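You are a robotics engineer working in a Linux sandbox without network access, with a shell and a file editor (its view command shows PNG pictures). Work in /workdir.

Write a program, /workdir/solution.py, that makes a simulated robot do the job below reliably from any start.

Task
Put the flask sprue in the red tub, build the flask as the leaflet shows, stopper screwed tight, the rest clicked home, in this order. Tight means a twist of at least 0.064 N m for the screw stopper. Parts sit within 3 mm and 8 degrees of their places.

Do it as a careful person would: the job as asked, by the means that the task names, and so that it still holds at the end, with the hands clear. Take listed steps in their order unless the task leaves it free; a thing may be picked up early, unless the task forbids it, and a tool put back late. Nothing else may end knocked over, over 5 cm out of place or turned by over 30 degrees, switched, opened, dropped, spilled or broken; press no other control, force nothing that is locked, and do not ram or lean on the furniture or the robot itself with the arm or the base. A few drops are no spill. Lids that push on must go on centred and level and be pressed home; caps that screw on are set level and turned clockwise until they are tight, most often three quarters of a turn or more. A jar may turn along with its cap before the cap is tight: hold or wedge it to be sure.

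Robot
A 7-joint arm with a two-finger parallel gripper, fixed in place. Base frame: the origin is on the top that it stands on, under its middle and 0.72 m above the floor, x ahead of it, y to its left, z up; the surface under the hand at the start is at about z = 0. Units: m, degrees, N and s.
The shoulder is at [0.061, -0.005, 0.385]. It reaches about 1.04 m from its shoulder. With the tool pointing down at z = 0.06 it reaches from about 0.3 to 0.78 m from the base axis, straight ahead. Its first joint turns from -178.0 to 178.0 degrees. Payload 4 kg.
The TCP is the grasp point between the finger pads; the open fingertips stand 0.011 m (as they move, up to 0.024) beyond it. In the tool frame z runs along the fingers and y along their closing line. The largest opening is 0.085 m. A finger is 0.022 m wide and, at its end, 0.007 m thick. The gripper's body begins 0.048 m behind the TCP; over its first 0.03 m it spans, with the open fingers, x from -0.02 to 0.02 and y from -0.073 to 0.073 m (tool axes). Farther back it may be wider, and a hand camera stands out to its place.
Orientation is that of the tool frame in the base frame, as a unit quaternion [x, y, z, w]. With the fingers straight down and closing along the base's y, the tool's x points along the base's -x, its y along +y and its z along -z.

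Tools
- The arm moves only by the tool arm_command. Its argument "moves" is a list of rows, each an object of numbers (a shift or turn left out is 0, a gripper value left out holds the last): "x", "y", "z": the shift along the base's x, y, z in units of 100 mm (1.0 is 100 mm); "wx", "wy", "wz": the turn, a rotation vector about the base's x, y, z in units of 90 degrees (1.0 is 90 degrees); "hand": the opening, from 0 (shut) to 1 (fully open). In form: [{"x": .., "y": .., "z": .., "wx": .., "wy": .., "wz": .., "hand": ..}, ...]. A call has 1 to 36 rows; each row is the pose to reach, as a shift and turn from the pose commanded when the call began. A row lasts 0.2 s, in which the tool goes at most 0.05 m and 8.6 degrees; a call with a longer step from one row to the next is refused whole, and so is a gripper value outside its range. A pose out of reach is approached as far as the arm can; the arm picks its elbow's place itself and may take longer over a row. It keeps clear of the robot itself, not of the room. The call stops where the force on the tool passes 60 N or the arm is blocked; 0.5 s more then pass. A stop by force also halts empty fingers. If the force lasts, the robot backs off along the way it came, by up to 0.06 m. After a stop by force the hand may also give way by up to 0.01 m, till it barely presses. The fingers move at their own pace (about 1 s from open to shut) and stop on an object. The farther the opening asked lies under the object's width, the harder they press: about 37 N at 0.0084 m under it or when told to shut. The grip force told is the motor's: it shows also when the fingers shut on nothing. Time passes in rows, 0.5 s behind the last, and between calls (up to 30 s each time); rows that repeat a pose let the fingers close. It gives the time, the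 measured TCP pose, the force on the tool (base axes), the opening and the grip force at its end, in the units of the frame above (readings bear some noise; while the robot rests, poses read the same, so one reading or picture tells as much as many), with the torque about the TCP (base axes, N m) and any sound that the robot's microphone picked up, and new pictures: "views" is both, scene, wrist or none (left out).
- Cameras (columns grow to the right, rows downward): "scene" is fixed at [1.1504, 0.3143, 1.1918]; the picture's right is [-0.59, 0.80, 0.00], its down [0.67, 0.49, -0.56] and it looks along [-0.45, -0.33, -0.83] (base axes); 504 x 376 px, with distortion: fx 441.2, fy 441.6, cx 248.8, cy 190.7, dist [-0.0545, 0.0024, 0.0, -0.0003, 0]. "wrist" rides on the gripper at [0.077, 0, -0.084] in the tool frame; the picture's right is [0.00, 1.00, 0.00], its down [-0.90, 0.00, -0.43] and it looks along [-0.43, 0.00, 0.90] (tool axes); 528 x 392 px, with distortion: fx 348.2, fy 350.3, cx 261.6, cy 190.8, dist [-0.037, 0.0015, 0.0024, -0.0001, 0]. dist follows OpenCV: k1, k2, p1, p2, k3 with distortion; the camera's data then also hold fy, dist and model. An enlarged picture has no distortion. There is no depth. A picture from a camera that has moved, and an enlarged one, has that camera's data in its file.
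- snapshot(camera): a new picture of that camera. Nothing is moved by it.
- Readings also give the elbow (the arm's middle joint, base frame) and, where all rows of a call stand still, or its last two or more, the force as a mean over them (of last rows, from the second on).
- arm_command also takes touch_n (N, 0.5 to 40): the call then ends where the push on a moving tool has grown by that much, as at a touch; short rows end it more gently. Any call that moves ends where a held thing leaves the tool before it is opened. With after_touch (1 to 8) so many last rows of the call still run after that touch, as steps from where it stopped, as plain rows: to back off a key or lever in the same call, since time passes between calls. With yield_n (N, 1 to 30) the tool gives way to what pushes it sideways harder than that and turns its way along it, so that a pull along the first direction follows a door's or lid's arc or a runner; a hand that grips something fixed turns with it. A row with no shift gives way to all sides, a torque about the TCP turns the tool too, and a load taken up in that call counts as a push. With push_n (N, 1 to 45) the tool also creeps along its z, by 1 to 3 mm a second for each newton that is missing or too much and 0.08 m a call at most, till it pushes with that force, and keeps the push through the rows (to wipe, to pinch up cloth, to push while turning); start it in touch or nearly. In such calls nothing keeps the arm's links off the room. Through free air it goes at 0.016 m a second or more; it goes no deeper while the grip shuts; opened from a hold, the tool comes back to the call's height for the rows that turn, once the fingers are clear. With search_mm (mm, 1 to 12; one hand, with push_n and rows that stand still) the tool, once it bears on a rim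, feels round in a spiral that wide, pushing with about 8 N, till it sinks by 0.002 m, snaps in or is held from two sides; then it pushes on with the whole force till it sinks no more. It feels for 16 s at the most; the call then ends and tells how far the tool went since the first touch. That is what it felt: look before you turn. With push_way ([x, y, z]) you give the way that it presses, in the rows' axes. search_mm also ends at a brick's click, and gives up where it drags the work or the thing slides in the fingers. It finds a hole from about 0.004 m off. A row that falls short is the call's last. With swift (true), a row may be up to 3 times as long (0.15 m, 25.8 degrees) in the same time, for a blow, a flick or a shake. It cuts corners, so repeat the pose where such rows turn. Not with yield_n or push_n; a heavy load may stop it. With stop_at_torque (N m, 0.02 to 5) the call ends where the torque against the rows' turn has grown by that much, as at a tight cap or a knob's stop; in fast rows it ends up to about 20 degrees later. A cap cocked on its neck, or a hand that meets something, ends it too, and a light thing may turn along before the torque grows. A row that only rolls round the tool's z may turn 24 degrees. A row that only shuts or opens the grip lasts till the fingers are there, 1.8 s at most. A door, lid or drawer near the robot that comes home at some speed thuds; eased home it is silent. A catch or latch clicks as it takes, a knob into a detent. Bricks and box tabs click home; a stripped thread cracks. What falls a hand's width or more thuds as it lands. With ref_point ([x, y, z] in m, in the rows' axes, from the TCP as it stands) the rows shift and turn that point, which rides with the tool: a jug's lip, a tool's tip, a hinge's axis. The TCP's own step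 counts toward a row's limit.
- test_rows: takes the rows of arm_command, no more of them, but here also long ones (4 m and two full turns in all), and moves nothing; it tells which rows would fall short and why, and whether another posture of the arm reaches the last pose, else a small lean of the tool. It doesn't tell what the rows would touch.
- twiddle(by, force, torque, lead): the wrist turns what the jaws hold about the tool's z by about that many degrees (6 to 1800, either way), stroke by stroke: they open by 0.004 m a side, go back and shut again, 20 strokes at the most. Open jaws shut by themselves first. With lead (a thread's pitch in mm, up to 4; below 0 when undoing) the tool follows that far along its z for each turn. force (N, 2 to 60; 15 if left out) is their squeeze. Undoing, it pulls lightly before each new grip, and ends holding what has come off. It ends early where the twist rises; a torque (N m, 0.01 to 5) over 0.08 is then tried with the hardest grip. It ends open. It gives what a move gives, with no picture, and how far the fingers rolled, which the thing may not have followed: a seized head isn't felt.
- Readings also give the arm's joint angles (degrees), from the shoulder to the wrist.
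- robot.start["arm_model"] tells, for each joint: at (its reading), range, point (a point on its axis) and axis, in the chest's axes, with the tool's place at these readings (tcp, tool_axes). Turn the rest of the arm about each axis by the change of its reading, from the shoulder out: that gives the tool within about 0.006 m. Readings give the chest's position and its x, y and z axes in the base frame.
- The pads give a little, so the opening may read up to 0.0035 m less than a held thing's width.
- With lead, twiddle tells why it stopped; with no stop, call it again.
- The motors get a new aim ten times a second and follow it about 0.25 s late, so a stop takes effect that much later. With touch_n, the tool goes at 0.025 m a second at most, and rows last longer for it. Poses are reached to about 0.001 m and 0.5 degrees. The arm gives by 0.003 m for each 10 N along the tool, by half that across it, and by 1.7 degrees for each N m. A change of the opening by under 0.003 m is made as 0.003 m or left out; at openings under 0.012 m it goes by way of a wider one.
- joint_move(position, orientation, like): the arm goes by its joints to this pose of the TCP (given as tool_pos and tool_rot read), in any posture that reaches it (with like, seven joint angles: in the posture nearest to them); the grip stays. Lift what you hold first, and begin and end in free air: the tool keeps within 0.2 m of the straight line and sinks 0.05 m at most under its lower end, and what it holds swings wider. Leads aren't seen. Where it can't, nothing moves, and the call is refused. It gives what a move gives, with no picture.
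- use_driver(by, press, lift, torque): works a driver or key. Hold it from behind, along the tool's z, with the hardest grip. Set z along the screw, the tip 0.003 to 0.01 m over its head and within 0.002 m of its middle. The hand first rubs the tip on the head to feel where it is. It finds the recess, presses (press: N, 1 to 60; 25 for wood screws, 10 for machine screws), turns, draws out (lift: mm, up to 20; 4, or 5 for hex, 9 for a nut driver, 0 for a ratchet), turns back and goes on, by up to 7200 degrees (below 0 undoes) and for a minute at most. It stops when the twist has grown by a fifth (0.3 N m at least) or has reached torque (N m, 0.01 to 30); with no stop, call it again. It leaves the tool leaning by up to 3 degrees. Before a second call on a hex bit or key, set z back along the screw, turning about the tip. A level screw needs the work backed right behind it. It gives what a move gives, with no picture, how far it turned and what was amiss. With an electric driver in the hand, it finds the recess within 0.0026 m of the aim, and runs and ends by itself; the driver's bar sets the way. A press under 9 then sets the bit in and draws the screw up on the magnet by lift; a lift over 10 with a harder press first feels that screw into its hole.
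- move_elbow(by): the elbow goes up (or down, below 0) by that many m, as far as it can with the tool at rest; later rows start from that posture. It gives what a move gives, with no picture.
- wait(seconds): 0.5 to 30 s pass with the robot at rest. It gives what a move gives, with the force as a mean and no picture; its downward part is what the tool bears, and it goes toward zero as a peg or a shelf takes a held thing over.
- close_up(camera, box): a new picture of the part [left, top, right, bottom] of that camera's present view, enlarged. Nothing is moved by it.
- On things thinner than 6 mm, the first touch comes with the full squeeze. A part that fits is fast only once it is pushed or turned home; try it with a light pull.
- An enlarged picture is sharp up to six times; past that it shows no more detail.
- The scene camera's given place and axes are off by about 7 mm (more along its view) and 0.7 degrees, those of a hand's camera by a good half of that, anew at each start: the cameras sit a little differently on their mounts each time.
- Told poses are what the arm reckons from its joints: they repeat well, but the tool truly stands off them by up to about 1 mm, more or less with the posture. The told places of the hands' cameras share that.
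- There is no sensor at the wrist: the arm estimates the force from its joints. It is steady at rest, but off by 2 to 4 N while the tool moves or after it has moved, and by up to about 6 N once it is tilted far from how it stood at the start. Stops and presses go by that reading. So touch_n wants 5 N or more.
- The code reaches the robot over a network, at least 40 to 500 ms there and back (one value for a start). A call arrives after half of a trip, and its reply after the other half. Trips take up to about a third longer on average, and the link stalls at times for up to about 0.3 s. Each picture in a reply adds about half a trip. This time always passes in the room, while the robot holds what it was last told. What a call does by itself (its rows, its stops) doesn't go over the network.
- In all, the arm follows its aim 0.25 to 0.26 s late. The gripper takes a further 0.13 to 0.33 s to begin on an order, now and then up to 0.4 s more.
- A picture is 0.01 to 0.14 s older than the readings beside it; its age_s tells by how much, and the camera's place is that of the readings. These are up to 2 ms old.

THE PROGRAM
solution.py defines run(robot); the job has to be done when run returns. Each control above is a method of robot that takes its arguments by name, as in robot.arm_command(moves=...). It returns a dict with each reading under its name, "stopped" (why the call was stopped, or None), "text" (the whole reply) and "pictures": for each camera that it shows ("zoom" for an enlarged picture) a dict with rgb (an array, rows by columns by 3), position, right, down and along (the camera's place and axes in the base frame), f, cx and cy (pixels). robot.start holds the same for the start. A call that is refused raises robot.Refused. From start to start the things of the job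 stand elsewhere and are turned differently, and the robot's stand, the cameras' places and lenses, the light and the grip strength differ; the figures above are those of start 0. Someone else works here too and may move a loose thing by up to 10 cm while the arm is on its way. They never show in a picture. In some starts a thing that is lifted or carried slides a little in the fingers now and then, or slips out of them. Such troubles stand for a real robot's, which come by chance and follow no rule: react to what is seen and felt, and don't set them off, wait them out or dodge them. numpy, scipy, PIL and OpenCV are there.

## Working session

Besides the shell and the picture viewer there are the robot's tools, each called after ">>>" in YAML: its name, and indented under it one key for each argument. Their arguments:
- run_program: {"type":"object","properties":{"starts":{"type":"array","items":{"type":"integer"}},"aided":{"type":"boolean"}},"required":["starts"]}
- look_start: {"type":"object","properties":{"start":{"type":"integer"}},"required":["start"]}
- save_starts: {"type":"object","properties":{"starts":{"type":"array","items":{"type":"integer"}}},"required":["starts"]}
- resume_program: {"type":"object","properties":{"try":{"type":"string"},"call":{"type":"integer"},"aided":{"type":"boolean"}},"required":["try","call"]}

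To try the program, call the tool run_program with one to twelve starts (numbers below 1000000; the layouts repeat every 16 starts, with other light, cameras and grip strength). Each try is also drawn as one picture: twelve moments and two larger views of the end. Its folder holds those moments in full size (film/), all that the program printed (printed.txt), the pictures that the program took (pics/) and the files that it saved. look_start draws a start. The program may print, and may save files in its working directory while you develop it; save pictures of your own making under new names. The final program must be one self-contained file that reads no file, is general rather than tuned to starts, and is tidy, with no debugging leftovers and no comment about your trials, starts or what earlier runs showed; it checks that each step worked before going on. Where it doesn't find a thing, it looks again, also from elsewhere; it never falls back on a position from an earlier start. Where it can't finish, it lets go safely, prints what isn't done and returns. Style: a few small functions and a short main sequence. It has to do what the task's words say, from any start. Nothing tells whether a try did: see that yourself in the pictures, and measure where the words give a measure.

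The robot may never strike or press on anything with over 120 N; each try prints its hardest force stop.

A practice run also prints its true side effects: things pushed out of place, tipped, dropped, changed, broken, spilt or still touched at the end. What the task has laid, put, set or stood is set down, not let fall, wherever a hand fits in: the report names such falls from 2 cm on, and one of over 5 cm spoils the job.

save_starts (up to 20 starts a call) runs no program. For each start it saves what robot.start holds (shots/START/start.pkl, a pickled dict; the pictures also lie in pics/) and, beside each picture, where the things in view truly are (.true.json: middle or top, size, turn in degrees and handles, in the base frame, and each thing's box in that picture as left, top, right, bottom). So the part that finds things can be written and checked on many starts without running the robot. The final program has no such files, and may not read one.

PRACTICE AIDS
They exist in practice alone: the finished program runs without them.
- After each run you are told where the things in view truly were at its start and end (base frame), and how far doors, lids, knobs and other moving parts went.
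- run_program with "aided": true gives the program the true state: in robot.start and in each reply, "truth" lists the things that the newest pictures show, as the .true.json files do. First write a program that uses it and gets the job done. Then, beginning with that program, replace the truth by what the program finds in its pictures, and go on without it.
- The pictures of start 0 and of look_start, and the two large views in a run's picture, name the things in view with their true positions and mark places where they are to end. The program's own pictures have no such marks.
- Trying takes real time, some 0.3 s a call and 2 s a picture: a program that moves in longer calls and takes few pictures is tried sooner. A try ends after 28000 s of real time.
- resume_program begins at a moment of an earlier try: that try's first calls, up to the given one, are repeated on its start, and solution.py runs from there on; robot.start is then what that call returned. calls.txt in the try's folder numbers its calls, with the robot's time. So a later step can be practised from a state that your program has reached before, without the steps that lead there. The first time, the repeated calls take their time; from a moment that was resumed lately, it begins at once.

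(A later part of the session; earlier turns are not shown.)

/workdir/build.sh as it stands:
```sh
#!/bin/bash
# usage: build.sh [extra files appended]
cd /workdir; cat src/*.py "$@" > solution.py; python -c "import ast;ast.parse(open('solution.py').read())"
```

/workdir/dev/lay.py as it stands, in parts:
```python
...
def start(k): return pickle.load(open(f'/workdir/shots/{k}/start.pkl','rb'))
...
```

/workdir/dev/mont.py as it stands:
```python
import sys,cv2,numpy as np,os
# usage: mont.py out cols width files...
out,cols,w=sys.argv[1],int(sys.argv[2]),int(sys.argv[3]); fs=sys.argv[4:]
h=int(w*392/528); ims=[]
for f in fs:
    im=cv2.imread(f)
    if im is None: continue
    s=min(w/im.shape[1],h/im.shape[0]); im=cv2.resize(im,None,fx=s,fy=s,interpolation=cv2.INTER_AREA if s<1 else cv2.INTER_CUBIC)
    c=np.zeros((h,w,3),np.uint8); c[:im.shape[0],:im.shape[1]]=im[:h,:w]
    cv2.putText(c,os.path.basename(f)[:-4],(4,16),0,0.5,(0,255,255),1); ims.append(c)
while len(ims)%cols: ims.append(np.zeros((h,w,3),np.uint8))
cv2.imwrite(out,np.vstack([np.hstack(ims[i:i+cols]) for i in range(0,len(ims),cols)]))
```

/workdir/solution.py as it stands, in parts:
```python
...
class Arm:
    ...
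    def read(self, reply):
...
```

```bash
cd /workdir; cat src/60_job.py; cat dev/trace.py
```

```text
# ---------------------------------------------------------------- the sprue

def look_round(arm, bench, thing, top, size):
    """Two close views of a standing thing from opposite sides, with the open fingers well over its top."""
    views, swing = [], bearing(thing.at - SHOULDER)
    first = 90 if wrap(yaw_and_lean(arm.axes)[0] - swing) > 0 else -90
    for yaw in (first, -first):
        travel(arm, np.r_[thing.at[:2], top + 0.05], attitude(swing + yaw), obstacles(bench.things), 0.085)
        views.append(arm.look(np.r_[thing.at[:2], top], size))
    return views


def measure_shell(arm, bench, top):
    """Find the standing shell's axis and handle."""
    shell = bench.things["shell"]
    views = look_round(arm, bench, shell, top, 0.16)
    shell, sharp = fit(views, PARTS["shell"].section, shell, on_table(PARTS["shell"], shell, 0.012))
    yaw, clear = find_handle(views, shell)
    if sharp < PARTS["shell"].sharp or clear < 0.2:
        raise Trouble("the shell is not where it was")
    bench.things["shell"] = Thing(shell.at, yaw)


def pry_pose(shell, towards, side):
    """Fingers astride the sprue's post, leaning so that their ends bear on the shell's rim; also that point of the rim."""
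    axes = attitude(towards, 25) if side > 0 else attitude(towards + 180, -25)
    rim = shell.point(0.195) + 0.019 * heading(towards)
    return rim - axes @ [0.006 * side, 0.0, 0.0244], axes, rim


def pry_sprue(arm, bench, towards, side):
    """Grip the sprue by its post and lever it out over the shell's rim."""
    shell = bench.things["shell"]
    position, axes, rim = pry_pose(shell, towards, side)
    travel(arm, position + 0.07 * UP, axes, obstacles(bench.things), 0.022)
    locate(arm, "shell", shell, within=0.003)
    arm.move(position + 0.008 * UP, axes, step=0.005, touch_n=9)
    locate(arm, "shell", shell, within=0.003)
    arm.move(position + 0.008 * UP, axes)
    arm.grip(0.014)
    arm.rise(-0.02, step=0.002, touch_n=10)
    if not arm.stopped or abs(arm.position[2] - position[2]) > 0.005:
        raise Trouble("the fingers did not find the shell's rim")
    arm.rise(-0.003, step=0.002)
    arm.grip(0.0)
    if not arm.gripping():
        raise Trouble("the sprue's post is not between the fingers")
    arm.heard.clear()
    lever = turn(np.cross(UP, heading(towards)), 1.5)
    for _ in range(8):
        if bench.sprue == "fast":
            arm.move(rim + lever @ (arm.position - rim), lever @ arm.axes, step=0.002)
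            bench.sprue = "loose" if arm.has_heard("pop") else "fast"
    if bench.sprue == "fast":
        raise Trouble("the sprue did not come loose")
    arm.holding, arm.hold = "sprue", Thing(shell.point(0.1845)).seen_from(arm.position, arm.axes)
    arm.rise(0.03, step=0.005)


def look_at_tub(arm, bench):
    """A picture from over the tub; from other sides too if it is not where it was."""
    things = bench.things
    for yaw in (0, 75, -75, 0):
        spot = things["tub"].at
        travel(arm, spot + 0.3 * UP, attitude(bearing(spot - SHOULDER) + yaw, 5), obstacles(things), 0.085)
        view = arm.look()
        found = find_fittings([view], hull(spot + 0.01 * ROUND), ["tub"])
        things.update(found)
        if found and np.linalg.norm(things["tub"].at - spot) < 0.02:
            return view
    raise Trouble("the tub is not where it was")


def sprue_in_tub(arm, bench):
    view, tub = look_at_tub(arm, bench), bench.things["tub"]
    floor = tub.at + level_grid((-0.056, -0.056), (0.056, 0.056), 0.015, cell=0.001) @ tub.axes.T
    return (view.sample(view.tones[..., 1], floor) < -0.1).sum() > 100


def put_in_tub(arm, bench):
    """Set the held sprue down on the floor of the tub, the same way up as it is now."""
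    things, held = bench.things, arm.hold.carried_to(arm.position, arm.axes)
    look_at_tub(arm, bench)
    spots = things["tub"].at + level_grid((-0.02, -0.02), (0.03, 0.03), 0.004, cell=0.02).reshape(-1, 3) @ things["tub"].axes.T
    blocks = obstacles(things, but=["tub"])
    poses = [(spot, carrying(arm.hold, resting(PARTS["sprue"], spot, turn(UP, yaw) @ held.axes))) for spot in spots for yaw in range(0, 360, 15)]
    position, axes = max(poses, key=lambda pair: ease(pair[1], 0.03, blocks) - 0.15 * np.linalg.norm(pair[0] - things["tub"].at))[1]
    travel(arm, position + 0.07 * UP, axes, obstacles(things))
    check_grip(arm)
    arm.move(position + 0.015 * UP, axes, step=0.005, touch_n=8)
    lower(arm, -0.005)
    if underside(arm) > 0.025:
        raise Trouble("the sprue did not reach the tub's floor")
    arm.grip(0.03)
    arm.holding = None
    arm.rise(0.07, step=0.015)


def take_sprue(arm, bench):
    """Pry along the sprue's crossbar, which runs towards the handle, so that the fingertips go down beside it."""
    bench.require("shell")
    for _ in range(3):
        if bench.things["shell"].upright:
            measure_shell(arm, bench, 0.248)
            shell, blocks = bench.things["shell"], obstacles(bench.things, but=["shell"])
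            free, *way = max((ease(pry_pose(shell, *way)[:2], 0.016, blocks), *way)
                             for way in itertools.product((shell.yaw, shell.yaw + 180), (1, -1)))
            if free > ENOUGH:
                return pry_sprue(arm, bench, *way)
        stage(arm, bench, "shell")
    raise Trouble("the hand cannot get at the sprue")


def remove_sprue(arm, bench):
    """A sprue that fell and is neither on the table nor in the tub is under the shell or back in its neck."""
    if "sprue" in bench.things:
        pick_up(arm, bench, "sprue", *make_room(arm, bench, "sprue")[0][1:])
    elif bench.sprue == "fast":
        take_sprue(arm, bench)
    elif not arm.holding and not sprue_in_tub(arm, bench):
        stage(arm, bench, "shell", ["sprue"])
        take_sprue(arm, bench)
    if arm.holding:
        put_in_tub(arm, bench)
    if not sprue_in_tub(arm, bench):
        raise Trouble("the sprue is not in the tub")
    bench.sprue = "in the tub"


# ---------------------------------------------------------------- building

def measure_part(arm, bench, name):
    """Find the part that was just put on the flask; returns how far it stands over its seat."""
    part, thing = PARTS[name], bench.things[name]
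    views = look_round(arm, bench, thing, thing.at[2] + part.height, 2 * part.radius + 0.03)
    thing, sharp = fit(views, part.section, thing, shifts(*(0.005 * np.eye(3))))
    if sharp < part.sharp or thing.at[2] < part.seat - 0.004:
        bench.built.remove(name)
        del bench.things[name]
        raise Trouble(f"the {name} is not on the flask")
    bench.things[name] = Thing(thing.at, bench.things[name].yaw)
    return thing.at[2] - part.seat


def push_home(arm, part):
    """Push the part down, harder each time if it is to click and has not, then ease off."""
    for force in part.snap * np.array([1.0, 1.4, 1.8]) if part.snap else [8.0]:
        if not arm.has_heard("snap"):
            arm.push(min(float(force), 42.0), rows=8)
    arm.push(2, rows=5)


def press(arm, bench, name):
    """Press the part down with the fingertips."""
    part, thing = PARTS[name], bench.things[name]
    reach = part.height + fingertip(part.press)
    travel(arm, thing.at + (reach + 0.03) * UP, attitude(yaw_and_lean(arm.axes)[0]), obstacles(bench.things))
    arm.grip(part.press)
    arm.rise(part.seat - 0.006 + reach - arm.position[2], step=0.003, touch_n=6)
    if arm.stopped:
        push_home(arm, part)
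    bench.things[name] = Thing(np.r_[thing.at[:2], max(arm.position[2] - reach, part.seat)], thing.yaw)
    arm.rise(0.04)


def set_on(arm, bench, name, place):
    """Lower the held part into the flask, feeling for the way in if it bears on a rim."""
    part = PARTS[name]
    position, axes = carrying(arm.hold, place)
    above = (part.entry + 0.008 - place.at[2]) * UP
    travel(arm, position + above, axes, obstacles(bench.things))
    check_grip(arm)
    measure_hold(arm)
    position, axes = carrying(arm.hold, place)
    arm.settle(position + above, axes)
    for slid in (0.0025, 0.0025, 0.008, 0.008):
        lower(arm, part.release)
        if underside(arm) < part.release + slid or not arm.gripping():
            return
        arm.push(8, rows=3, search_mm=4)
        arm.push(2, rows=3)
        if underside(arm) > part.release + slid:
            arm.move(np.r_[position[:2], arm.position[2] + 0.002], step=0.002)
    raise Trouble(f"the {name} does not go in")


def put_on(arm, bench, name, place):
    """Bring the part to the flask and let go of it there."""
    part = PARTS[name]
    if name == "shell":
        fetch(arm, bench, name, place)
    else:
        fetch(arm, bench, name)
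        place = best_turn(part, arm.hold, place.at, obstacles(bench.things, but=["fixture", *bench.built]))[1]
    set_on(arm, bench, name, place)
    if part.snap and part.release == part.seat and arm.gripping():
        push_home(arm, part)
    let_go(arm, bench)


def add_part(arm, bench, name):
    """Put the part on the flask, press it home and see that it is. One that fell and is not on the table may be on the flask."""
    part, things = PARTS[name], bench.things
    if name not in bench.built:
        base = things["foot" if name == "shell" else bench.built[-1] if bench.built else "fixture"]
        place = Thing(np.r_[base.at[:2], part.release], bench.handle_yaw())
        arm.heard.clear()
        if name in things and np.linalg.norm((things[name].at - place.at)[:2]) > 0.004:
            put_on(arm, bench, name, place)
        things.setdefault(name, place)
        bench.built.append(name)
    for _ in range(3):
        if part.press is not None and not arm.has_heard("snap"):
            press(arm, bench, name)
        home = measure_part(arm, bench, name) < 0.002 + (name == "stopper") * (part.release - part.seat)
        if home and (arm.has_heard("snap") or not part.snap):
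            return
    if not home:
        raise Trouble(f"the {name} is not home")
    print(f"The {name} is down on its seat, but no click was heard.")


def grip_flask(arm, bench, tip, width, yaw):
    """Grip the flask on its axis, with the fingertips at this height."""
    position = np.r_[bench.things["shell"].at[:2], tip + fingertip(width)]
    axes = attitude(bearing(position - SHOULDER) + yaw)
    travel(arm, position + 0.045 * UP, axes, obstacles(bench.things), width + 0.014)
    arm.settle(position, axes)


def roll(arm, by, **options):
    arm.follow([(arm.position, turn(UP, angle) @ arm.axes) for angle in np.linspace(0, by, int(abs(by) / 2.5) + 2)[1:]], **options)


def tighten(arm, bench):
    """One stroke on the stopper, under a push that wedges the flask in its nest; true if the twist ended it early."""
    part = PARTS["stopper"]
    grip_flask(arm, bench, part.seat + 0.0125, part.width, 40)
    arm.grip(part.width - 0.009)
    arm.push(10, rows=3)
    before = yaw_and_lean(arm.axes)[0]
    roll(arm, -80, push_n=10, push_way=[0, 0, -1], stop_at_torque=0.2)
    stuck = "torque" in (arm.stopped or "") and wrap(before - yaw_and_lean(arm.axes)[0]) < 15
    arm.push(2, rows=3)
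    arm.grip(part.opening)
    arm.rise(0.04)
    return stuck


def screw_stopper(arm, bench):
    """Screw the stopper down until it twice withstands far more than the twist asked, or takes the flask along."""
    part, things = PARTS["stopper"], bench.things
    add_part(arm, bench, "stopper")
    if things["stopper"].at[2] > part.seat + 0.002:
        grip_flask(arm, bench, part.release + 0.0125, part.width, 60)
        arm.read(arm.robot.twiddle(by=660, force=15, torque=0.075, lead=3))
        arm.rise(0.03)
        things["stopper"] = Thing(np.r_[things["stopper"].at[:2], part.seat])
    measure_shell(arm, bench, part.seat + part.height)
    held = 0
    for _ in range(16):
        before, stuck = things["shell"].yaw, tighten(arm, bench)
        measure_shell(arm, bench, part.seat + part.height)
        held = held + 1 if stuck or wrap(before - things["shell"].yaw) > 4.0 else 0
        if held == 2:
            break
    if held < 2 or measure_part(arm, bench, "stopper") > 0.002:
        raise Trouble("the stopper is not tight")


def align_handle(arm, bench):
    """Turn the flask in its nest until the handle points as the leaflet shows."""
    for _ in range(4):
        measure_shell(arm, bench, PARTS["stopper"].seat + PARTS["stopper"].height)
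        off = wrap(bench.handle_yaw() - bench.things["shell"].yaw)
        if abs(off) < 3.0:
            return
        grip_flask(arm, bench, 0.1945, 0.062, -off / 2)
        arm.grip(0.053)
        roll(arm, off)
        arm.grip(0.076)
        arm.rise(0.05)
    raise Trouble("the handle does not point as the leaflet shows")


def recover(arm, bench):
    """Free the hand without dropping anything and lift it clear."""
    name = arm.holding
    if name and arm.gripping():
        arm.rise(0.04)
        place = free_place(name, arm.hold, bench.table, bench.obstacles_for(name, but=[]), [arm.position * [1, 1, 0]])
        if place:
            with contextlib.suppress(Trouble):
                return put_down(arm, bench, place)
    if arm.holding and arm.gripping():
        lower(arm, -0.012)
    arm.holding = None
    arm.grip(min(arm.opening + 0.008, 0.085))
    arm.rise(0.05)


def attempt(step, arm, bench, *arguments):
    """Do the step; after a mishap, free the hand, look over the table and try again."""
    for left in (4, 3, 2, 1, 0):
        try:
            if (left < 4 or not bench.surveyed) and not arm.holding:
                survey(arm, bench)
            return step(arm, bench, *arguments)
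        except Exception:
            if not (left and arm.holding == "sprue" and arm.gripping()):
                recover(arm, bench)
            if not left:
                raise


def run(robot):
    arm, bench = Arm(robot), Bench(robot)
    try:
        draw_in(arm, bench)
        attempt(remove_sprue, arm, bench)
        for name in ORDER:
            if name == "liner":
                attempt(clear_fixture, arm, bench)
            if name == "stopper":
                attempt(screw_stopper, arm, bench)
                attempt(align_handle, arm, bench)
            else:
                attempt(add_part, arm, bench, name)
    except Exception as trouble:
        print(f"Not finished: {trouble}. Not built in: {', '.join(bench.loose()) or 'nothing'}.")
    arm.rise(0.08)


import pickle, time, traceback, functools
NAMES={'flask foot':'foot','liner cushion':'cushion','steel liner':'liner','rubber collar':'collar','tea strainer':'strainer','small flask shell':'shell','neck gasket':'gasket','screw stopper':'stopper','stopper spring':'spring','pouring button':'button','inner cup':'inner cup','flask cup':'cup','red tub':'tub','leaflet':'leaflet','flask sprue':'sprue'}
RAW={}; STATE={'n':0,'t':0,'calls':0,'arm':None,'bench':None,'pic':0}; LOGF=open('log.txt','w')
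def log(*a):
    print('%3d %4.0f'%(STATE['calls'],STATE['t']),*a,file=LOGF,flush=True)
def mm(v): return '('+' '.join('%.1f'%(x*1e3) for x in np.ravel(v))+')'
def fmt(v):
    if isinstance(v,Thing): return mm(v.at)+'y%.0f'%v.yaw+('t%.1f'%np.degrees(np.arccos(min(1,v.axes[2,2]))) if v.axes[2,2]<0.9999 else '')
    if isinstance(v,(float,np.floating)): return '%.4g'%v
    if isinstance(v,(tuple,list)): return '['+', '.join(fmt(x) for x in v[:4])+']'
    if isinstance(v,(str,int,np.integer,np.bool_)) or v is None: return str(v)
    return ''
def true(name):
    if name=='stopper' and 'shell' in RAW and 'stopper' in STATE['bench'].built: return true1(name)+' shell y%s'%RAW['shell']['yaw']
    return true1(name)
def true1(name):
    t=RAW.get(name)
    if not t or 'centre' not in t: return ''
    c=np.array(t['centre'],float)
    if name in PARTS and t['tilt']<45: c=c-UP*PARTS[name].height/2-(0.0175*heading(t['yaw']) if name=='shell' else 0)
    return 'TRUE%s y%s t%s'%(mm(c),t['yaw'],t['tilt'])
def slide(call,r):
    arm=STATE['arm']; n=arm.holding if arm else None
    if 'tool_pos' not in r or not r.get('truth'): return
    t=next((t for t in r['truth'] if NAMES[t['name']]==n),None)
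    if not n: STATE['in']=None
    if not t: return
    ax=Rotation.from_quat(r['tool_rot']).as_matrix(); c=(np.array(t['centre'])-r['tool_pos'])@ax; old=STATE.get('in')
    if old and old[0]==n and np.linalg.norm(c-old[1])>0.002: log('   ~SLIDE',n,call,'by(tool)',mm(c-old[1]),'by(base)',mm(ax@(c-old[1])),'tilt',old[2],t['tilt'],'z%.0f'%(t['centre'][2]*1e3),'w%.1f sq%.0f'%(r['grip_width']*1e3,r['finger_force']))
    if not old or old[0]!=n or np.linalg.norm(c-old[1])>0.002: STATE['in']=(n,c,t['tilt'])
class Spy:
    def __init__(s,robot): s._r=robot; s.start=robot.start; s.Refused=robot.Refused; s.note(robot.start)
    def note(s,r):
        for t in r.get('truth') or []: RAW[NAMES[t['name']]]=t
        STATE['t']=r.get('t',STATE['t'])
    def __getattr__(s,name):
        def call(**kw):
            STATE['calls']+=1
            try: r=getattr(s._r,name)(**kw)
            except s.Refused as e: STATE['calls']-=1; log('   REFUSED',name,str(e)[:40],np.round(STATE['arm'].joints).astype(int),np.round(kw.get('like',0)).astype(int),mm(kw.get('position',0))); raise
            s.note(r); slide(name,r)
            if name not in('close_up','snapshot'):
                odd=[l[:130] for l in r['text'].split('\n') if not l.startswith(('t:','tool_','wrist_f','torque','grip_w','finger_f','joint','elbow','chest','mean f'))]
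                if STATE['arm'] and STATE['arm'].holding and 'finger_force' in r and r['finger_force']<8 and r['grip_width']>STATE['arm'].asked+0.002 and r['grip_width']<PARTS.get(STATE['arm'].holding,PARTS['foot']).width+0.005: log('   ~SLACK',STATE['arm'].holding,r['finger_force'])
                odd=['touch' if 'as much as was asked' in l else l for l in odd]
                opts={k:v for k,v in kw.items() if k in('push_n','search_mm','by','stop_at_torque')}
                if odd or (opts and set(opts)!={'push_n'}) or opts.get('push_n',0)>10: log('     ',name[:3],opts or '',mm(r['tool_pos']),'F',r['wrist_force'],'w%.1f'%(r['grip_width']*1e3),*odd)
            return r
        return call
def traced(name,what=None):
    f=globals()[name]
    @functools.wraps(f)
    def g(*a,**k):
        arm=STATE['arm']; held=arm.holding if arm else None
        if what=='head': log(name,*[fmt(x) for x in a if fmt(x)])
        try: r=f(*a,**k)
        except Trouble as e:
            if not getattr(e,'told',0): log('!! TROUBLE in',name,':',e,'w%.1f sq%.0f'%(arm.opening*1e3,arm.squeeze)); e.told=1
            raise
        if what!='head':
            n=next((x for x in a if isinstance(x,str)),what or held)
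            log('  ',name,*[fmt(x) for x in a if fmt(x)],'->',fmt(r),'|',fmt(STATE['bench'].things.get(n)) if name in('measure_part','measure_shell','let_go','put_down','look_for','measure_perch') else '',fmt(arm.hold.carried_to(arm.position,arm.axes))+' w%.1f sq%.0f'%(arm.opening*1e3,arm.squeeze) if arm.holding else '',true(n))
        return r
    globals()[name]=g
_fit=fit
def fit(views,section,thing,freedoms):
    r=_fit(views,section,thing,freedoms)
    if not STATE.get('quiet'):
        STATE['pic']+=1; n=next(k for k,p in PARTS.items() if p.section is section)
        log('      fit#%d'%STATE['pic'],n,'moved',mm(r[0].at-thing.at),'sharp %.2f'%r[1])
        pickle.dump(dict(views=[(v.picture,v.hand,v.mountv) for v in views],name=n,before=(thing.at,thing.axes),after=(r[0].at,r[0].axes),freedoms=freedoms,true=RAW.get(n)),open('fit%03d.pkl'%STATE['pic'],'wb'))
    return r
_look=Arm.look
def look(self,*a,**k):
    v=_look(self,*a,**k); v.hand=(self.position,self.axes,self.opening); v.mountv=self.mount; return v
Arm.look=look
_si=sightings; _en=enter
def sightings(views,area,name,fallen,expected=()):
    STATE['quiet']=1; r=_si(views,area,name,fallen,expected); STATE['quiet']=0
    if STATE.get('views') is not views or STATE.get('nv')!=len(views): STATE.update(views=views,nv=len(views),area=area,names=[],fallen=[],old={n:(t.at,t.axes) for n,t in STATE['bench'].things.items()},fresh=1)
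    STATE['names'].append(name); STATE['fallen']+=[name]*bool(fallen); return r
def enter(seen,things,*a):
    r=_en(seen,things,*a); views=STATE['views']; names=STATE['names']
    if STATE.pop('fresh',0):
        STATE['n']+=1
        pickle.dump(dict(views=[(v.picture,v.hand) for v in views],mount=STATE['arm'].mount,wood=STATE['arm'].wood,table=STATE['area'],raw=RAW,names=names,things=STATE['old'],fallen=STATE['fallen']),open('parts%d.pkl'%STATE['n'],'wb'))
        log('   found#%d'%STATE['n'],len(views),'views;',' '.join(n+(fmt(things[n])+'s%.2f'%r[n] if n in r else ' MISSING') for n in names if len(views)==1 or n not in r or n=='shell' or r[n]<0.8 or not things[n].upright or (n in RAW and np.hypot(*(things[n].at-RAW[n]['centre'])[:2])>0.003)))
    elif r: log('   next:',' '.join(n+fmt(things[n])+'s%.2f'%r[n] for n in r))
    return r
_rec=recover
def recover(*a):
    import sys
    if sys.exc_info()[0] not in (None,Trouble): log('!! TROUBLE unexpected',traceback.format_exc()[-900:])
    return _rec(*a)
_cal=calibrate
def calibrate(arm,f):
    r=_cal(arm,f); log('   calibrated',fmt(f),'->',fmt(r),'%.1f'%r.yaw,mm(arm.mount)); return r
def dump(tag):
    b,a=STATE['bench'],STATE['arm']
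    log('STATE',tag,repr(dict(things={n:(t.at.round(5).tolist(),t.axes.round(5).tolist()) for n,t in b.things.items()},built=b.built,table=b.table.round(3).tolist() if b.table is not None else None,mount=a.mount.round(6).tolist(),wood=a.wood.round(4).tolist(),extra={k:v for k,v in vars(b).items() if isinstance(v,(bool,set,str,float))})))
_ai=Arm.__init__; _bi=Bench.__init__
def ai(s,robot):
    if 'wrist' not in robot.start.get('pictures',{}): robot.start['pictures']={'wrist':robot.snapshot(camera='wrist')['pictures']['wrist'],'scene':robot.snapshot(camera='scene')['pictures']['scene']}
    _ai(s,robot); STATE['arm']=s
def bi(s,robot): _bi(s,robot); STATE['bench']=s
Arm.__init__=ai; Bench.__init__=bi
for n in ('survey','stage','add_part','remove_sprue','pry_sprue','put_in_tub','screw_stopper','pick_up','recover','align_handle'):
    if n in globals(): traced(n,'head')
for n,w in (('locate',None),('look_for',None),('measure_perch',None),('measure_hold',None),('measure_droop',None),('put_down',None),('let_go',None),('measure_part',None),('measure_shell','shell'),('press',None),('set_on',None),('find_handle','shell'),('tighten','stopper'),('sprue_in_tub','sprue')):
    if n in globals(): traced(n,w)
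for n in ('add_part','remove_sprue'):
    def wrapd(f):
        def g(*a): dump(fmt(a[-1])); return f(*a)
        return g
    globals()[n]=wrapd(globals()[n])
def restore(robot,d):
    arm,bench=Arm(robot),Bench(robot); arm.mount=np.array(d['mount']); arm.wood=np.array(d['wood']) if 'wood' in d else None; bench.built=d['built']; bench.table=np.float32(d['table'])
    bench.things.update({n:Thing(a,axes=np.array(x)) for n,(a,x) in d['things'].items()}); vars(bench).update(d['extra']); return arm,bench
_run=run
def run(robot):
    try: (RESUME if 'RESUME' in globals() else _run)(Spy(robot))
    except Exception as e: log('' if isinstance(e,Trouble) else traceback.format_exc()[-1500:]); print(traceback.format_exc().strip().split('\n')[-1])
    log('END')
```

```bash
cd /workdir; ./build.sh; python -c "import ast;ast.parse(open('solution.py').read())"; grep -c pickle solution.py
```

```text
0
```

>>> run_program:
  starts: [148,149,150,151,152,153,154,155,156,157,158,159]
  aided: false

```text
start 148: the program ran to its end; ended at 1792 s after 872 calls; force stops 0; side effects: none; picture: runs/074_start148/film.png
truly, at the start (base frame, m): flask sprue middle [0.588, -0.183, 0.048], turned 83.0 degrees; red tub top [0.212, -0.25, 0.004], turned 163.0 degrees; flask foot middle [0.733, 0.022, 0.01], turned -83.0 degrees; liner cushion middle [0.574, 0.036, 0.01], turned 175.0 degrees; steel liner middle [0.834, -0.166, 0.085], turned -107.0 degrees; rubber collar middle [0.938, 0.003, 0.005], turned -117.0 degrees; tea strainer middle [0.721, -0.154, 0.019], turned -46.0 degrees; stopper spring middle [0.323, -0.16, 0.01], turned 94.0 degrees; inner cup middle [0.337, -0.089, 0.015], turned 167.0 degrees; small flask shell middle [0.472, -0.153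, 0.04], turned 83.0 degrees; neck gasket middle [0.351, -0.002, 0.004], turned 174.0 degrees; screw stopper middle [0.449, -0.005, 0.013], turned 155.0 degrees; pouring button middle [0.267, -0.127, 0.008], turned 62.0 degrees; flask cup middle [0.162, -0.096, 0.026], turned -33.0 degrees
truly, at the end (base frame, m): flask sprue middle [0.21, -0.25, 0.036], turned -61.0 degrees; red tub top [0.211, -0.25, 0.004], turned 163.0 degrees; flask foot middle [0.601, -0.14, 0.016], turned -99.0 degrees; small flask shell middle [0.583, -0.14, 0.112], turned 179.0 degrees; flask cup middle [0.601, -0.14, 0.22], turned -49.0 degrees; leaflet middle [0.532, -0.417, 0.133], turned -179.0 degrees

start 149: the program ran to its end; ended at 1516 s after 866 calls; force stops 0; side effects: none; picture: runs/074_start149/film.png
truly, at the start (base frame, m): flask sprue middle [0.438, -0.198, 0.048], turned -20.0 degrees; red tub top [0.717, -0.096, 0.004], turned -178.0 degrees; flask foot middle [0.196, -0.291, 0.01], turned 131.0 degrees; liner cushion middle [0.086, -0.156, 0.01], turned -134.0 degrees; steel liner middle [0.202, -0.044, 0.085], turned -32.0 degrees; rubber collar middle [0.014, -0.242, 0.005], turned -103.0 degrees; tea strainer middle [0.055, -0.327, 0.019], turned -20.0 degrees; stopper spring middle [0.379, -0.321, 0.01], turned 143.0 degrees; inner cup middle [0.534, -0.252, 0.015], turned -26.0 degrees; small flask shell middle [0.494, -0.093, 0.04], turned -20.0 degrees; neck gasket middle [0.312, -0.291, 0.004], turned 29.0 degrees; screw stopper middle [0.745, -0.271, 0.013], turned 119.0 degrees; pouring button middle [0.592, -0.053, 0.008], turned 19.0 degrees; flask cup middle [0.629, -0.298, 0.026], turned 113.0 degrees; leaflet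 middle [0.389, 0.15, 0.133], turned 3.0 degrees; red tub middle [0.717, -0.096, 0.023], turned -178.0 degrees
truly, at the end (base frame, m): flask sprue middle [0.715, -0.096, 0.036], turned -120.0 degrees; red tub top [0.718, -0.096, 0.004], turned -178.0 degrees; flask foot middle [0.35, -0.11, 0.016], turned 173.0 degrees; small flask shell middle [0.368, -0.111, 0.112], turned -1.0 degrees; flask cup middle [0.35, -0.11, 0.219], turned 128.0 degrees; leaflet middle [0.389, 0.15, 0.133], turned 3.0 degrees

start 150: the program ran to its end; ended at 1876 s after 948 calls; force stops 0; side effects: none; picture: runs/074_start150/film.png
truly, at the start (base frame, m): flask sprue middle [0.415, -0.195, 0.216], turned 153.0 degrees; red tub top [0.221, -0.203, 0.004], turned -159.0 degrees; flask foot middle [0.795, 0.014, 0.01], turned -160.0 degrees; liner cushion middle [0.743, -0.242, 0.01], turned -44.0 degrees; steel liner middle [0.753, -0.136, 0.085], turned 143.0 degrees; rubber collar middle [0.982, -0.031, 0.005], turned -163.0 degrees; tea strainer middle [0.998, -0.171, 0.019], turned -11.0 degrees; stopper spring middle [0.555, -0.231, 0.01], turned -26.0 degrees; inner cup middle [0.44, 0.005, 0.015], turned 80.0 degrees; small flask shell middle [0.4, -0.187, 0.098], turned 153.0 degrees; neck gasket middle [0.556, 0.017, 0.004], turned -48.0 degrees; screw stopper middle [0.304, -0.042, 0.013], turned 43.0 degrees; pouring button middle [0.496, -0.056, 0.008], turned 176.0 degrees; flask cup middle [0.207, -0.056, 0.026], turned -8.0 degrees
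truly, at the end (base frame, m): flask sprue middle [0.22, -0.203, 0.036], turned 123.0 degrees; red tub top [0.221, -0.203, 0.004], turned -159.0 degrees; flask foot middle [0.6, -0.141, 0.016], turned -71.0 degrees; small flask shell middle [0.583, -0.141, 0.112], turned 180.0 degrees; flask cup middle [0.6, -0.141, 0.22], turned -113.0 degrees; leaflet middle [0.65, -0.406, 0.133], turned -175.0 degrees

start 151: the program ran to its end; ended at 1741 s after 806 calls; force stops 0; side effects: none; picture: runs/074_start151/film.png
truly, at the start (base frame, m): flask sprue middle [0.364, -0.095, 0.048], turned -152.0 degrees; red tub top [0.211, -0.209, 0.004], turned -175.0 degrees; flask foot middle [0.777, 0.014, 0.01], turned -40.0 degrees; liner cushion middle [0.566, 0.047, 0.01], turned 14.0 degrees; steel liner middle [0.82, -0.117, 0.085], turned -8.0 degrees; rubber collar middle [0.988, -0.089, 0.005], turned -29.0 degrees; tea strainer middle [0.895, 0.029, 0.019], turned -36.0 degrees; stopper spring middle [0.572, -0.01, 0.01], turned 64.0 degrees; inner cup middle [0.464, 0.074, 0.015], turned 106.0 degrees; small flask shell middle [0.406, -0.207, 0.04], turned -152.0 degrees; neck gasket middle [0.719, -0.221, 0.004], turned 163.0 degrees; screw stopper middle [0.492, -0.031, 0.013], turned 161.0 degrees; pouring button middle [0.426, -0.015, 0.008], turned 140.0 degrees; flask cup middle [0.237, -0.039, 0.026], turned -95.0 degrees; leaflet middle [0.636, -0.403, 0.133], turned -179.0 degrees; red tub middle [0.211, -0.209, 0.023], turned -175.0 degrees
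truly, at the end (base frame, m): flask sprue middle [0.211, -0.206, 0.036], turned -63.0 degrees; red tub top [0.211, -0.209, 0.004], turned -175.0 degrees; flask foot middle [0.601, -0.14, 0.016], turned 36.0 degrees; small flask shell middle [0.583, -0.14, 0.112], turned 178.0 degrees; flask cup middle [0.601, -0.14, 0.22], turned -97.0 degrees; leaflet middle [0.636, -0.403, 0.133], turned -179.0 degrees

start 152: the program ran to its end; ended at 1475 s after 812 calls; force stops 0; side effects: none; picture: runs/074_start152/film.png
truly, at the start (base frame, m): flask sprue middle [0.372, -0.015, 0.048], turned 173.0 degrees; red tub top [0.21, -0.207, 0.004], turned 170.0 degrees; flask foot middle [0.675, 0.005, 0.01], turned -110.0 degrees; liner cushion middle [0.919, 0.033, 0.01], turned 76.0 degrees; steel liner middle [0.824, -0.239, 0.085], turned 97.0 degrees; rubber collar middle [0.716, -0.149, 0.005], turned 172.0 degrees; tea strainer middle [0.871, -0.069, 0.019], turned -48.0 degrees; inner cup middle [0.465, 0.045, 0.015], turned -166.0 degrees; small flask shell middle [0.342, -0.131, 0.04], turned 173.0 degrees; neck gasket middle [0.325, 0.021, 0.004], turned 134.0 degrees; screw stopper middle [0.492, -0.143, 0.013], turned 103.0 degrees; pouring button middle [0.576, 0.012, 0.008], turned -115.0 degrees; flask cup middle [0.213, 0.018, 0.026], turned -19.0 degrees
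truly, at the end (base frame, m): flask sprue middle [0.209, -0.207, 0.036], turned -17.0 degrees; red tub top [0.21, -0.207, 0.004], turned 170.0 degrees; flask foot middle [0.601, -0.14, 0.016], turned -125.0 degrees; small flask shell middle [0.583, -0.14, 0.112], turned 178.0 degrees; flask cup middle [0.601, -0.14, 0.22], turned -50.0 degrees; leaflet middle [0.469, -0.402, 0.133], turned 175.0 degrees

start 153: the program ran to its end; ended at 1424 s after 785 calls; force stops 0; side effects: none; picture: runs/074_start153/film.png
truly, at the start (base frame, m): flask sprue middle [0.267, -0.417, 0.048], turned 77.0 degrees; red tub top [0.014, -0.283, 0.004], turned -149.0 degrees; flask foot middle [0.559, -0.534, 0.01], turned 159.0 degrees; liner cushion middle [0.631, -0.686, 0.01], turned -135.0 degrees; steel liner middle [0.371, -0.676, 0.085], turned -137.0 degrees; rubber collar middle [0.454, -0.738, 0.005], turned -61.0 degrees; tea strainer middle [0.411, -0.439, 0.019], turned 94.0 degrees; stopper spring middle [0.353, -0.401, 0.01], turned 93.0 degrees; inner cup middle [0.418, -0.576, 0.015], turned 86.0 degrees; small flask shell middle [0.155, -0.374, 0.04], turned 77.0 degrees; neck gasket middle [0.263, -0.396, 0.004], turned -37.0 degrees; screw stopper middle [0.242, -0.613, 0.013], turned 10.0 degrees; pouring button middle [0.349, -0.271, 0.008], turned 108.0 degrees; flask cup middle [0.236, -0.232, 0.026], turned -67.0 degrees; red tub middle [0.014, -0.283, 0.023], turned -149.0 degrees; leaflet middle [0.109, -0.694, 0.133], turned 136.0 degrees
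truly, at the end (base frame, m): flask sprue middle [0.014, -0.281, 0.036], turned -105.0 degrees; red tub top [0.014, -0.283, 0.004], turned -149.0 degrees; flask foot middle [0.326, -0.523, 0.016], turned 144.0 degrees; small flask shell middle [0.314, -0.511, 0.112], turned 135.0 degrees; flask cup middle [0.327, -0.523, 0.22], turned -81.0 degrees; leaflet middle [0.109, -0.694, 0.133], turned 136.0 degrees

start 154: the program ran to its end; ended at 1653 s after 782 calls; force stops 0; side effects: none; picture: runs/074_start154/film.png
truly, at the start (base frame, m): flask sprue middle [0.407, -0.303, 0.048], turned 4.0 degrees; flask foot middle [0.727, -0.02, 0.01], turned -180.0 degrees; liner cushion middle [0.915, 0.039, 0.01], turned 62.0 degrees; steel liner middle [0.88, -0.06, 0.085], turned 128.0 degrees; rubber collar middle [0.858, -0.185, 0.005], turned -46.0 degrees; tea strainer middle [0.739, -0.234, 0.019], turned 109.0 degrees; stopper spring middle [0.551, 0.065, 0.01], turned 125.0 degrees; inner cup middle [0.35, -0.026, 0.015], turned -180.0 degrees; small flask shell middle [0.414, -0.183, 0.04], turned 4.0 degrees; neck gasket middle [0.509, -0.224, 0.004], turned 7.0 degrees; screw stopper middle [0.538, -0.021, 0.013], turned 114.0 degrees; pouring button middle [0.32, 0.063, 0.008], turned 114.0 degrees; flask cup middle [0.227, -0.024, 0.026], turned -44.0 degrees
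truly, at the end (base frame, m): flask sprue middle [0.192, -0.205, 0.036], turned -60.0 degrees; red tub top [0.193, -0.206, 0.004], turned 178.0 degrees; flask foot middle [0.601, -0.14, 0.016], turned -177.0 degrees; small flask shell middle [0.583, -0.14, 0.112], turned 180.0 degrees; flask cup middle [0.6, -0.14, 0.22], turned -25.0 degrees; leaflet middle [0.673, -0.38, 0.133], turned 179.0 degrees

start 155: the program ran to its end; ended at 1716 s after 793 calls; force stops 0; side effects: none; picture: runs/074_start155/film.png
truly, at the start (base frame, m): flask sprue middle [0.159, -0.425, 0.216], turned 114.0 degrees; red tub top [0.054, -0.229, 0.004], turned 149.0 degrees; flask foot middle [0.546, -0.505, 0.01], turned -62.0 degrees; liner cushion middle [0.277, -0.454, 0.01], turned -21.0 degrees; steel liner middle [0.679, -0.594, 0.085], turned -150.0 degrees; rubber collar middle [0.446, -0.637, 0.005], turned -5.0 degrees; tea strainer middle [0.553, -0.703, 0.019], turned -128.0 degrees; stopper spring middle [0.412, -0.398, 0.01], turned -150.0 degrees; inner cup middle [0.414, -0.482, 0.015], turned -59.0 degrees; small flask shell middle [0.151, -0.409, 0.098], turned 114.0 degrees; neck gasket middle [0.347, -0.375, 0.004], turned 51.0 degrees; screw stopper middle [0.234, -0.596, 0.013], turned -97.0 degrees; pouring button middle [0.37, -0.316, 0.008], turned -95.0 degrees; flask cup middle [0.274, -0.259, 0.026], turned -85.0 degrees; leaflet middle [0.056, -0.629, 0.133], turned 137.0 degrees
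truly, at the end (base frame, m): flask sprue middle [0.055, -0.227, 0.036], turned 85.0 degrees; red tub top [0.054, -0.229, 0.004], turned 149.0 degrees; flask foot middle [0.326, -0.524, 0.016], turned 34.0 degrees; small flask shell middle [0.313, -0.512, 0.112], turned 135.0 degrees; flask cup middle [0.326, -0.524, 0.22], turned -101.0 degrees; leaflet middle [0.056, -0.629, 0.133], turned 137.0 degrees

start 156: the program ran to its end; ended at 51 s after 36 calls; force stops 0; side effects: none; picture: runs/074_start156/film.png
truly, at the start (base frame, m): flask sprue middle [0.322, 0.45, 0.048], turned 151.0 degrees; red tub top [0.126, 0.234, 0.004], turned 139.0 degrees; flask foot middle [0.281, 0.606, 0.01], turned -128.0 degrees; liner cushion middle [0.494, 0.514, 0.01], turned -51.0 degrees; steel liner middle [0.455, 0.632, 0.085], turned 34.0 degrees; rubber collar middle [0.495, 0.77, 0.005], turned -33.0 degrees; tea strainer middle [0.538, 0.565, 0.019], turned -99.0 degrees; stopper spring middle [0.315, 0.522, 0.01], turned -107.0 degrees; inner cup middle [0.176, 0.437, 0.015], turned -130.0 degrees; small flask shell middle [0.251, 0.354, 0.04], turned 151.0 degrees; neck gasket middle [0.407, 0.364, 0.004], turned -76.0 degrees; screw stopper middle [0.241, 0.491, 0.013], turned -64.0 degrees; pouring button middle [0.1, 0.476, 0.008], turned 39.0 degrees; flask cup middle [0.037, 0.343, 0.026], turned -155.0 degrees; red tub middle [0.126, 0.234, 0.023], turned 139.0 degrees
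truly, at the end (base frame, m): flask sprue middle [0.322, 0.45, 0.048], turned 151.0 degrees; red tub top [0.126, 0.234, 0.004], turned 139.0 degrees; flask foot middle [0.281, 0.606, 0.01], turned -128.0 degrees; liner cushion middle [0.494, 0.514, 0.01], turned -51.0 degrees; steel liner middle [0.455, 0.632, 0.085], turned 34.0 degrees; rubber collar middle [0.495, 0.77, 0.005], turned -33.0 degrees; tea strainer middle [0.538, 0.565, 0.019], turned -99.0 degrees; stopper spring middle [0.315, 0.522, 0.01], turned -107.0 degrees; inner cup middle [0.176, 0.437, 0.015], turned -130.0 degrees; small flask shell middle [0.251, 0.354, 0.04], turned 151.0 degrees; neck gasket middle [0.407, 0.364, 0.004], turned -76.0 degrees; screw stopper middle [0.241, 0.491, 0.013], turned -64.0 degrees; pouring button middle [0.1, 0.476, 0.008], turned 39.0 degrees; flask cup middle [0.037, 0.343, 0.026], turned -155.0 degrees
Not finished: there is no free way for the arm. Not built in: foot, cushion, liner, collar, strainer, shell, gasket, stopper, spring, button, inner cup, cup.

start 157: the program ran to its end; ended at 1481 s after 829 calls; force stops 0; side effects: none; picture: runs/074_start157/film.png
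truly, at the start (base frame, m): flask sprue middle [0.402, -0.177, 0.216], turned 165.0 degrees; red tub top [0.231, -0.195, 0.004], turned 180.0 degrees; flask foot middle [0.594, 0.056, 0.01], turned 74.0 degrees; liner cushion middle [0.466, -0.024, 0.01], turned 95.0 degrees; steel liner middle [0.905, -0.34, 0.085], turned 174.0 degrees; rubber collar middle [0.771, -0.139, 0.005], turned -66.0 degrees; tea strainer middle [0.943, -0.014, 0.019], turned 125.0 degrees; stopper spring middle [0.172, -0.03, 0.01], turned 23.0 degrees; inner cup middle [0.303, 0.047, 0.015], turned -159.0 degrees; small flask shell middle [0.385, -0.173, 0.098], turned 165.0 degrees; neck gasket middle [0.524, -0.219, 0.004], turned 52.0 degrees; screw stopper middle [0.691, -0.058, 0.013], turned -33.0 degrees; pouring button middle [0.545, -0.057, 0.008], turned -121.0 degrees; flask cup middle [0.362, -0.041, 0.026], turned -175.0 degrees
truly, at the end (base frame, m): flask sprue middle [0.23, -0.195, 0.036], turned 136.0 degrees; red tub top [0.231, -0.195, 0.004], turned 180.0 degrees; flask foot middle [0.6, -0.141, 0.016], turned 58.0 degrees; small flask shell middle [0.582, -0.141, 0.112], turned 180.0 degrees; flask cup middle [0.599, -0.141, 0.22], turned -175.0 degrees; leaflet middle [0.588, -0.375, 0.133], turned -178.0 degrees

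start 158: the program ran to its end; ended at 1412 s after 758 calls; force stops 0; side effects: none; picture: runs/074_start158/film.png
truly, at the start (base frame, m): flask sprue middle [0.391, 0.331, 0.048], turned -175.0 degrees; red tub top [0.225, 0.253, 0.004], turned 176.0 degrees; flask foot middle [0.735, 0.391, 0.01], turned -123.0 degrees; liner cushion middle [0.557, 0.354, 0.01], turned 143.0 degrees; steel liner middle [0.892, 0.376, 0.085], turned 126.0 degrees; rubber collar middle [0.683, 0.159, 0.005], turned 163.0 degrees; tea strainer middle [0.704, 0.269, 0.019], turned -112.0 degrees; stopper spring middle [0.711, 0.485, 0.01], turned -89.0 degrees; inner cup middle [0.321, 0.394, 0.015], turned -62.0 degrees; small flask shell middle [0.386, 0.211, 0.04], turned -175.0 degrees; neck gasket middle [0.422, 0.37, 0.004], turned 159.0 degrees; screw stopper middle [0.608, 0.447, 0.013], turned 52.0 degrees; pouring button middle [0.368, 0.458, 0.008], turned 91.0 degrees; flask cup middle [0.193, 0.423, 0.026], turned 81.0 degrees; leaflet middle [0.595, -0.005, 0.133], turned -179.0 degrees
truly, at the end (base frame, m): flask sprue middle [0.224, 0.251, 0.036], turned 59.0 degrees; red tub top [0.225, 0.253, 0.004], turned 176.0 degrees; flask foot middle [0.601, 0.26, 0.016], turned -124.0 degrees; small flask shell middle [0.583, 0.261, 0.112], turned 179.0 degrees; flask cup middle [0.6, 0.26, 0.22], turned 36.0 degrees; leaflet middle [0.595, -0.005, 0.133], turned -179.0 degrees

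start 159: the program ran to its end; ended at 1797 s after 1003 calls; force stops 0; side effects: none; picture: runs/074_start159/film.png
truly, at the start (base frame, m): flask foot middle [0.769, -0.037, 0.01], turned -8.0 degrees; liner cushion middle [0.455, -0.011, 0.01], turned 106.0 degrees; steel liner middle [0.739, -0.179, 0.085], turned -113.0 degrees; rubber collar middle [0.896, -0.012, 0.005], turned 172.0 degrees; tea strainer middle [0.894, 0.06, 0.019], turned 157.0 degrees; stopper spring middle [0.611, 0.052, 0.01], turned -97.0 degrees; inner cup middle [0.438, 0.072, 0.015], turned 29.0 degrees; small flask shell middle [0.404, -0.185, 0.04], turned -119.0 degrees; neck gasket middle [0.575, -0.25, 0.004], turned -72.0 degrees; screw stopper middle [0.609, -0.013, 0.013], turned -62.0 degrees; pouring button middle [0.348, 0.019, 0.008], turned -138.0 degrees; flask cup middle [0.233, -0.037, 0.026], turned 177.0 degrees; leaflet middle [0.65, -0.409, 0.133], turned 177.0 degrees; red tub middle [0.206, -0.231, 0.023], turned -176.0 degrees
truly, at the end (base frame, m): flask sprue middle [0.205, -0.23, 0.036], turned 118.0 degrees; flask foot middle [0.601, -0.14, 0.016], turned -78.0 degrees; small flask shell middle [0.583, -0.139, 0.112], turned 179.0 degrees; flask cup middle [0.601, -0.14, 0.22], turned -169.0 degrees; leaflet middle [0.65, -0.409, 0.133], turned 177.0 degrees
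```

```bash
cd /workdir; cp solution.py tmp/solution_074.py; cat runs/074_start156/calls.txt | cut -c1-260; ls runs/074_start156 runs/074_start156/pics; cat runs/074_start1*/printed.txt
```

```text
1 2.0 s arm_command
2 4.1 s joint_move
3 5.0 s arm_command
4 9.5 s joint_move
5 10.6 s arm_command
6 10.7 s close_up
7 11.8 s arm_command
8 13.5 s joint_move
9 14.8 s joint_move
10 15.9 s arm_command
11 16.1 s close_up
12 17.1 s arm_command
13 18.4 s joint_move
14 19.7 s joint_move
15 21.1 s joint_move
16 22.2 s arm_command
17 22.3 s close_up
18 24.4 s arm_command
19 28.5 s joint_move
20 30.1 s arm_command
21 30.3 s close_up
22 32.1 s arm_command
23 34.5 s joint_move
24 36.9 s joint_move
25 39.6 s arm_command
26 40.6 s arm_command
27 41.7 s arm_command
28 42.8 s arm_command
29 43.8 s arm_command
30 44.8 s arm_command
31 45.9 s arm_command
32 46.8 s arm_command
33 47.9 s arm_command
34 48.8 s arm_command
35 50.0 s arm_command
36 50.8 s arm_command
runs/074_start156:
calls.txt
film
film.png
pics
printed.txt
solution.py

runs/074_start156/pics:
000_scene.json
000_scene.png
000_wrist.json
000_wrist.png
007_zoom.json
007_zoom.png
013_zoom.json
013_zoom.png
020_zoom.json
020_zoom.png
025_zoom.json
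025_zoom.png
Not finished: there is no free way for the arm. Not built in: foot, cushion, liner, collar, strainer, shell, gasket, stopper, spring, button, inner cup, cup.
```

View /workdir/runs/074_start156/film.png

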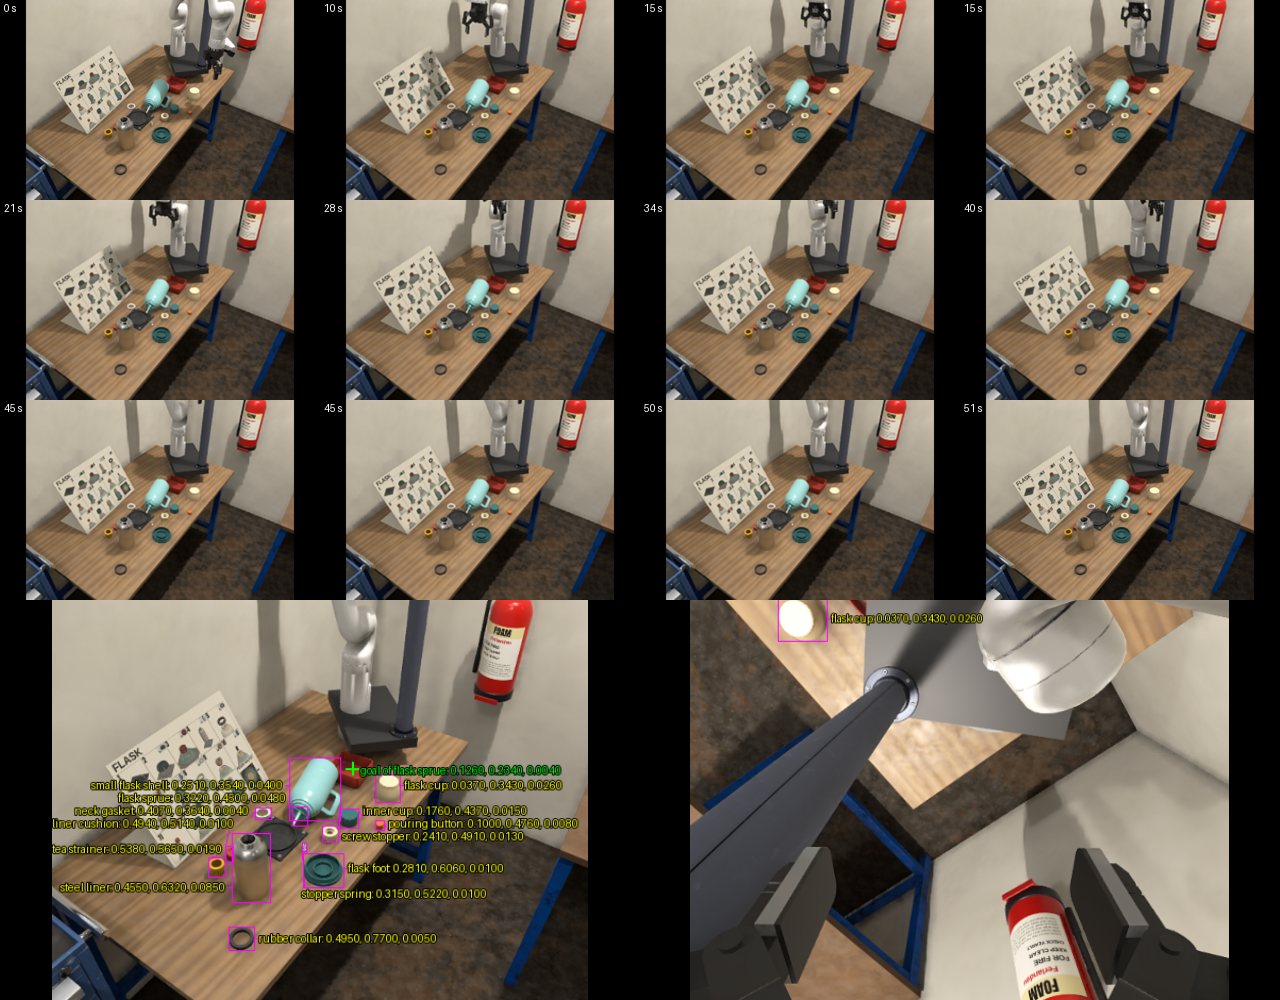

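>>> save_starts:
  starts: [156]

```text
shots/156: start.pkl, pics/000_scene.true.json, pics/000_wrist.true.json
```

```bash
cd /workdir; python dev/mont.py tmp/a.png 2 520 runs/074_start156/pics/0{07,13,20,25}_zoom.png; for f in runs/074_start156/pics/0{07,13,20,25}_zoom.json; do python -c "
import json,sys;d=json.load(open('$f'));print({k:d[k] for k in ('position','right','down','along')})"; done; python -c "
import pickle;s=pickle.load(open('shots/156/start.pkl','rb'));print(s['text'][:900])"
```

```text
{'position': [0.2817, 0.3831, 0.522], 'right': [0.8641, -0.5033, -0.0067], 'down': [-0.4939, -0.8503, 0.1822], 'along': [-0.0973, -0.1541, -0.9833]}
{'position': [0.1722, 0.3492, 0.5047], 'right': [0.9513, -0.3083, 0.0046], 'down': [-0.2807, -0.8595, 0.4272], 'along': [-0.1278, -0.4077, -0.9041]}
{'position': [0.2423, 0.3177, 0.5047], 'right': [0.8668, -0.4988, 0.0034], 'down': [-0.4525, -0.7833, 0.4262], 'along': [-0.2099, -0.3709, -0.9047]}
{'position': [0.1762, 0.1514, 0.3948], 'right': [0.1324, -0.9912, 0.0011], 'down': [-0.8965, -0.1193, 0.4268], 'along': [-0.4229, -0.0576, -0.9043]}
t: 0.0
tool_pos: [-0.0005, 0.4596, 0.2475]
tool_rot: [0.0, 1.0, 0.0, 0.0]
wrist_force: [0.0, 0.0, 0.0]
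torque: [0.0, 0.0, 0.0]
grip_width: 0.0853
finger_force: 0.0
joint angles: [92.1, 30.9, -7.7, 96.6, 4.9, 52.9, 78.3]
elbow: [0.0569, 0.215, 0.7459]
chest position: [0.0001, -0.0001, 0.3847]
chest axes: [[1.0, 0.0004, 0.0], [-0.0004, 1.0, 0.0], [0.0, 0.0, 1.0]]
```

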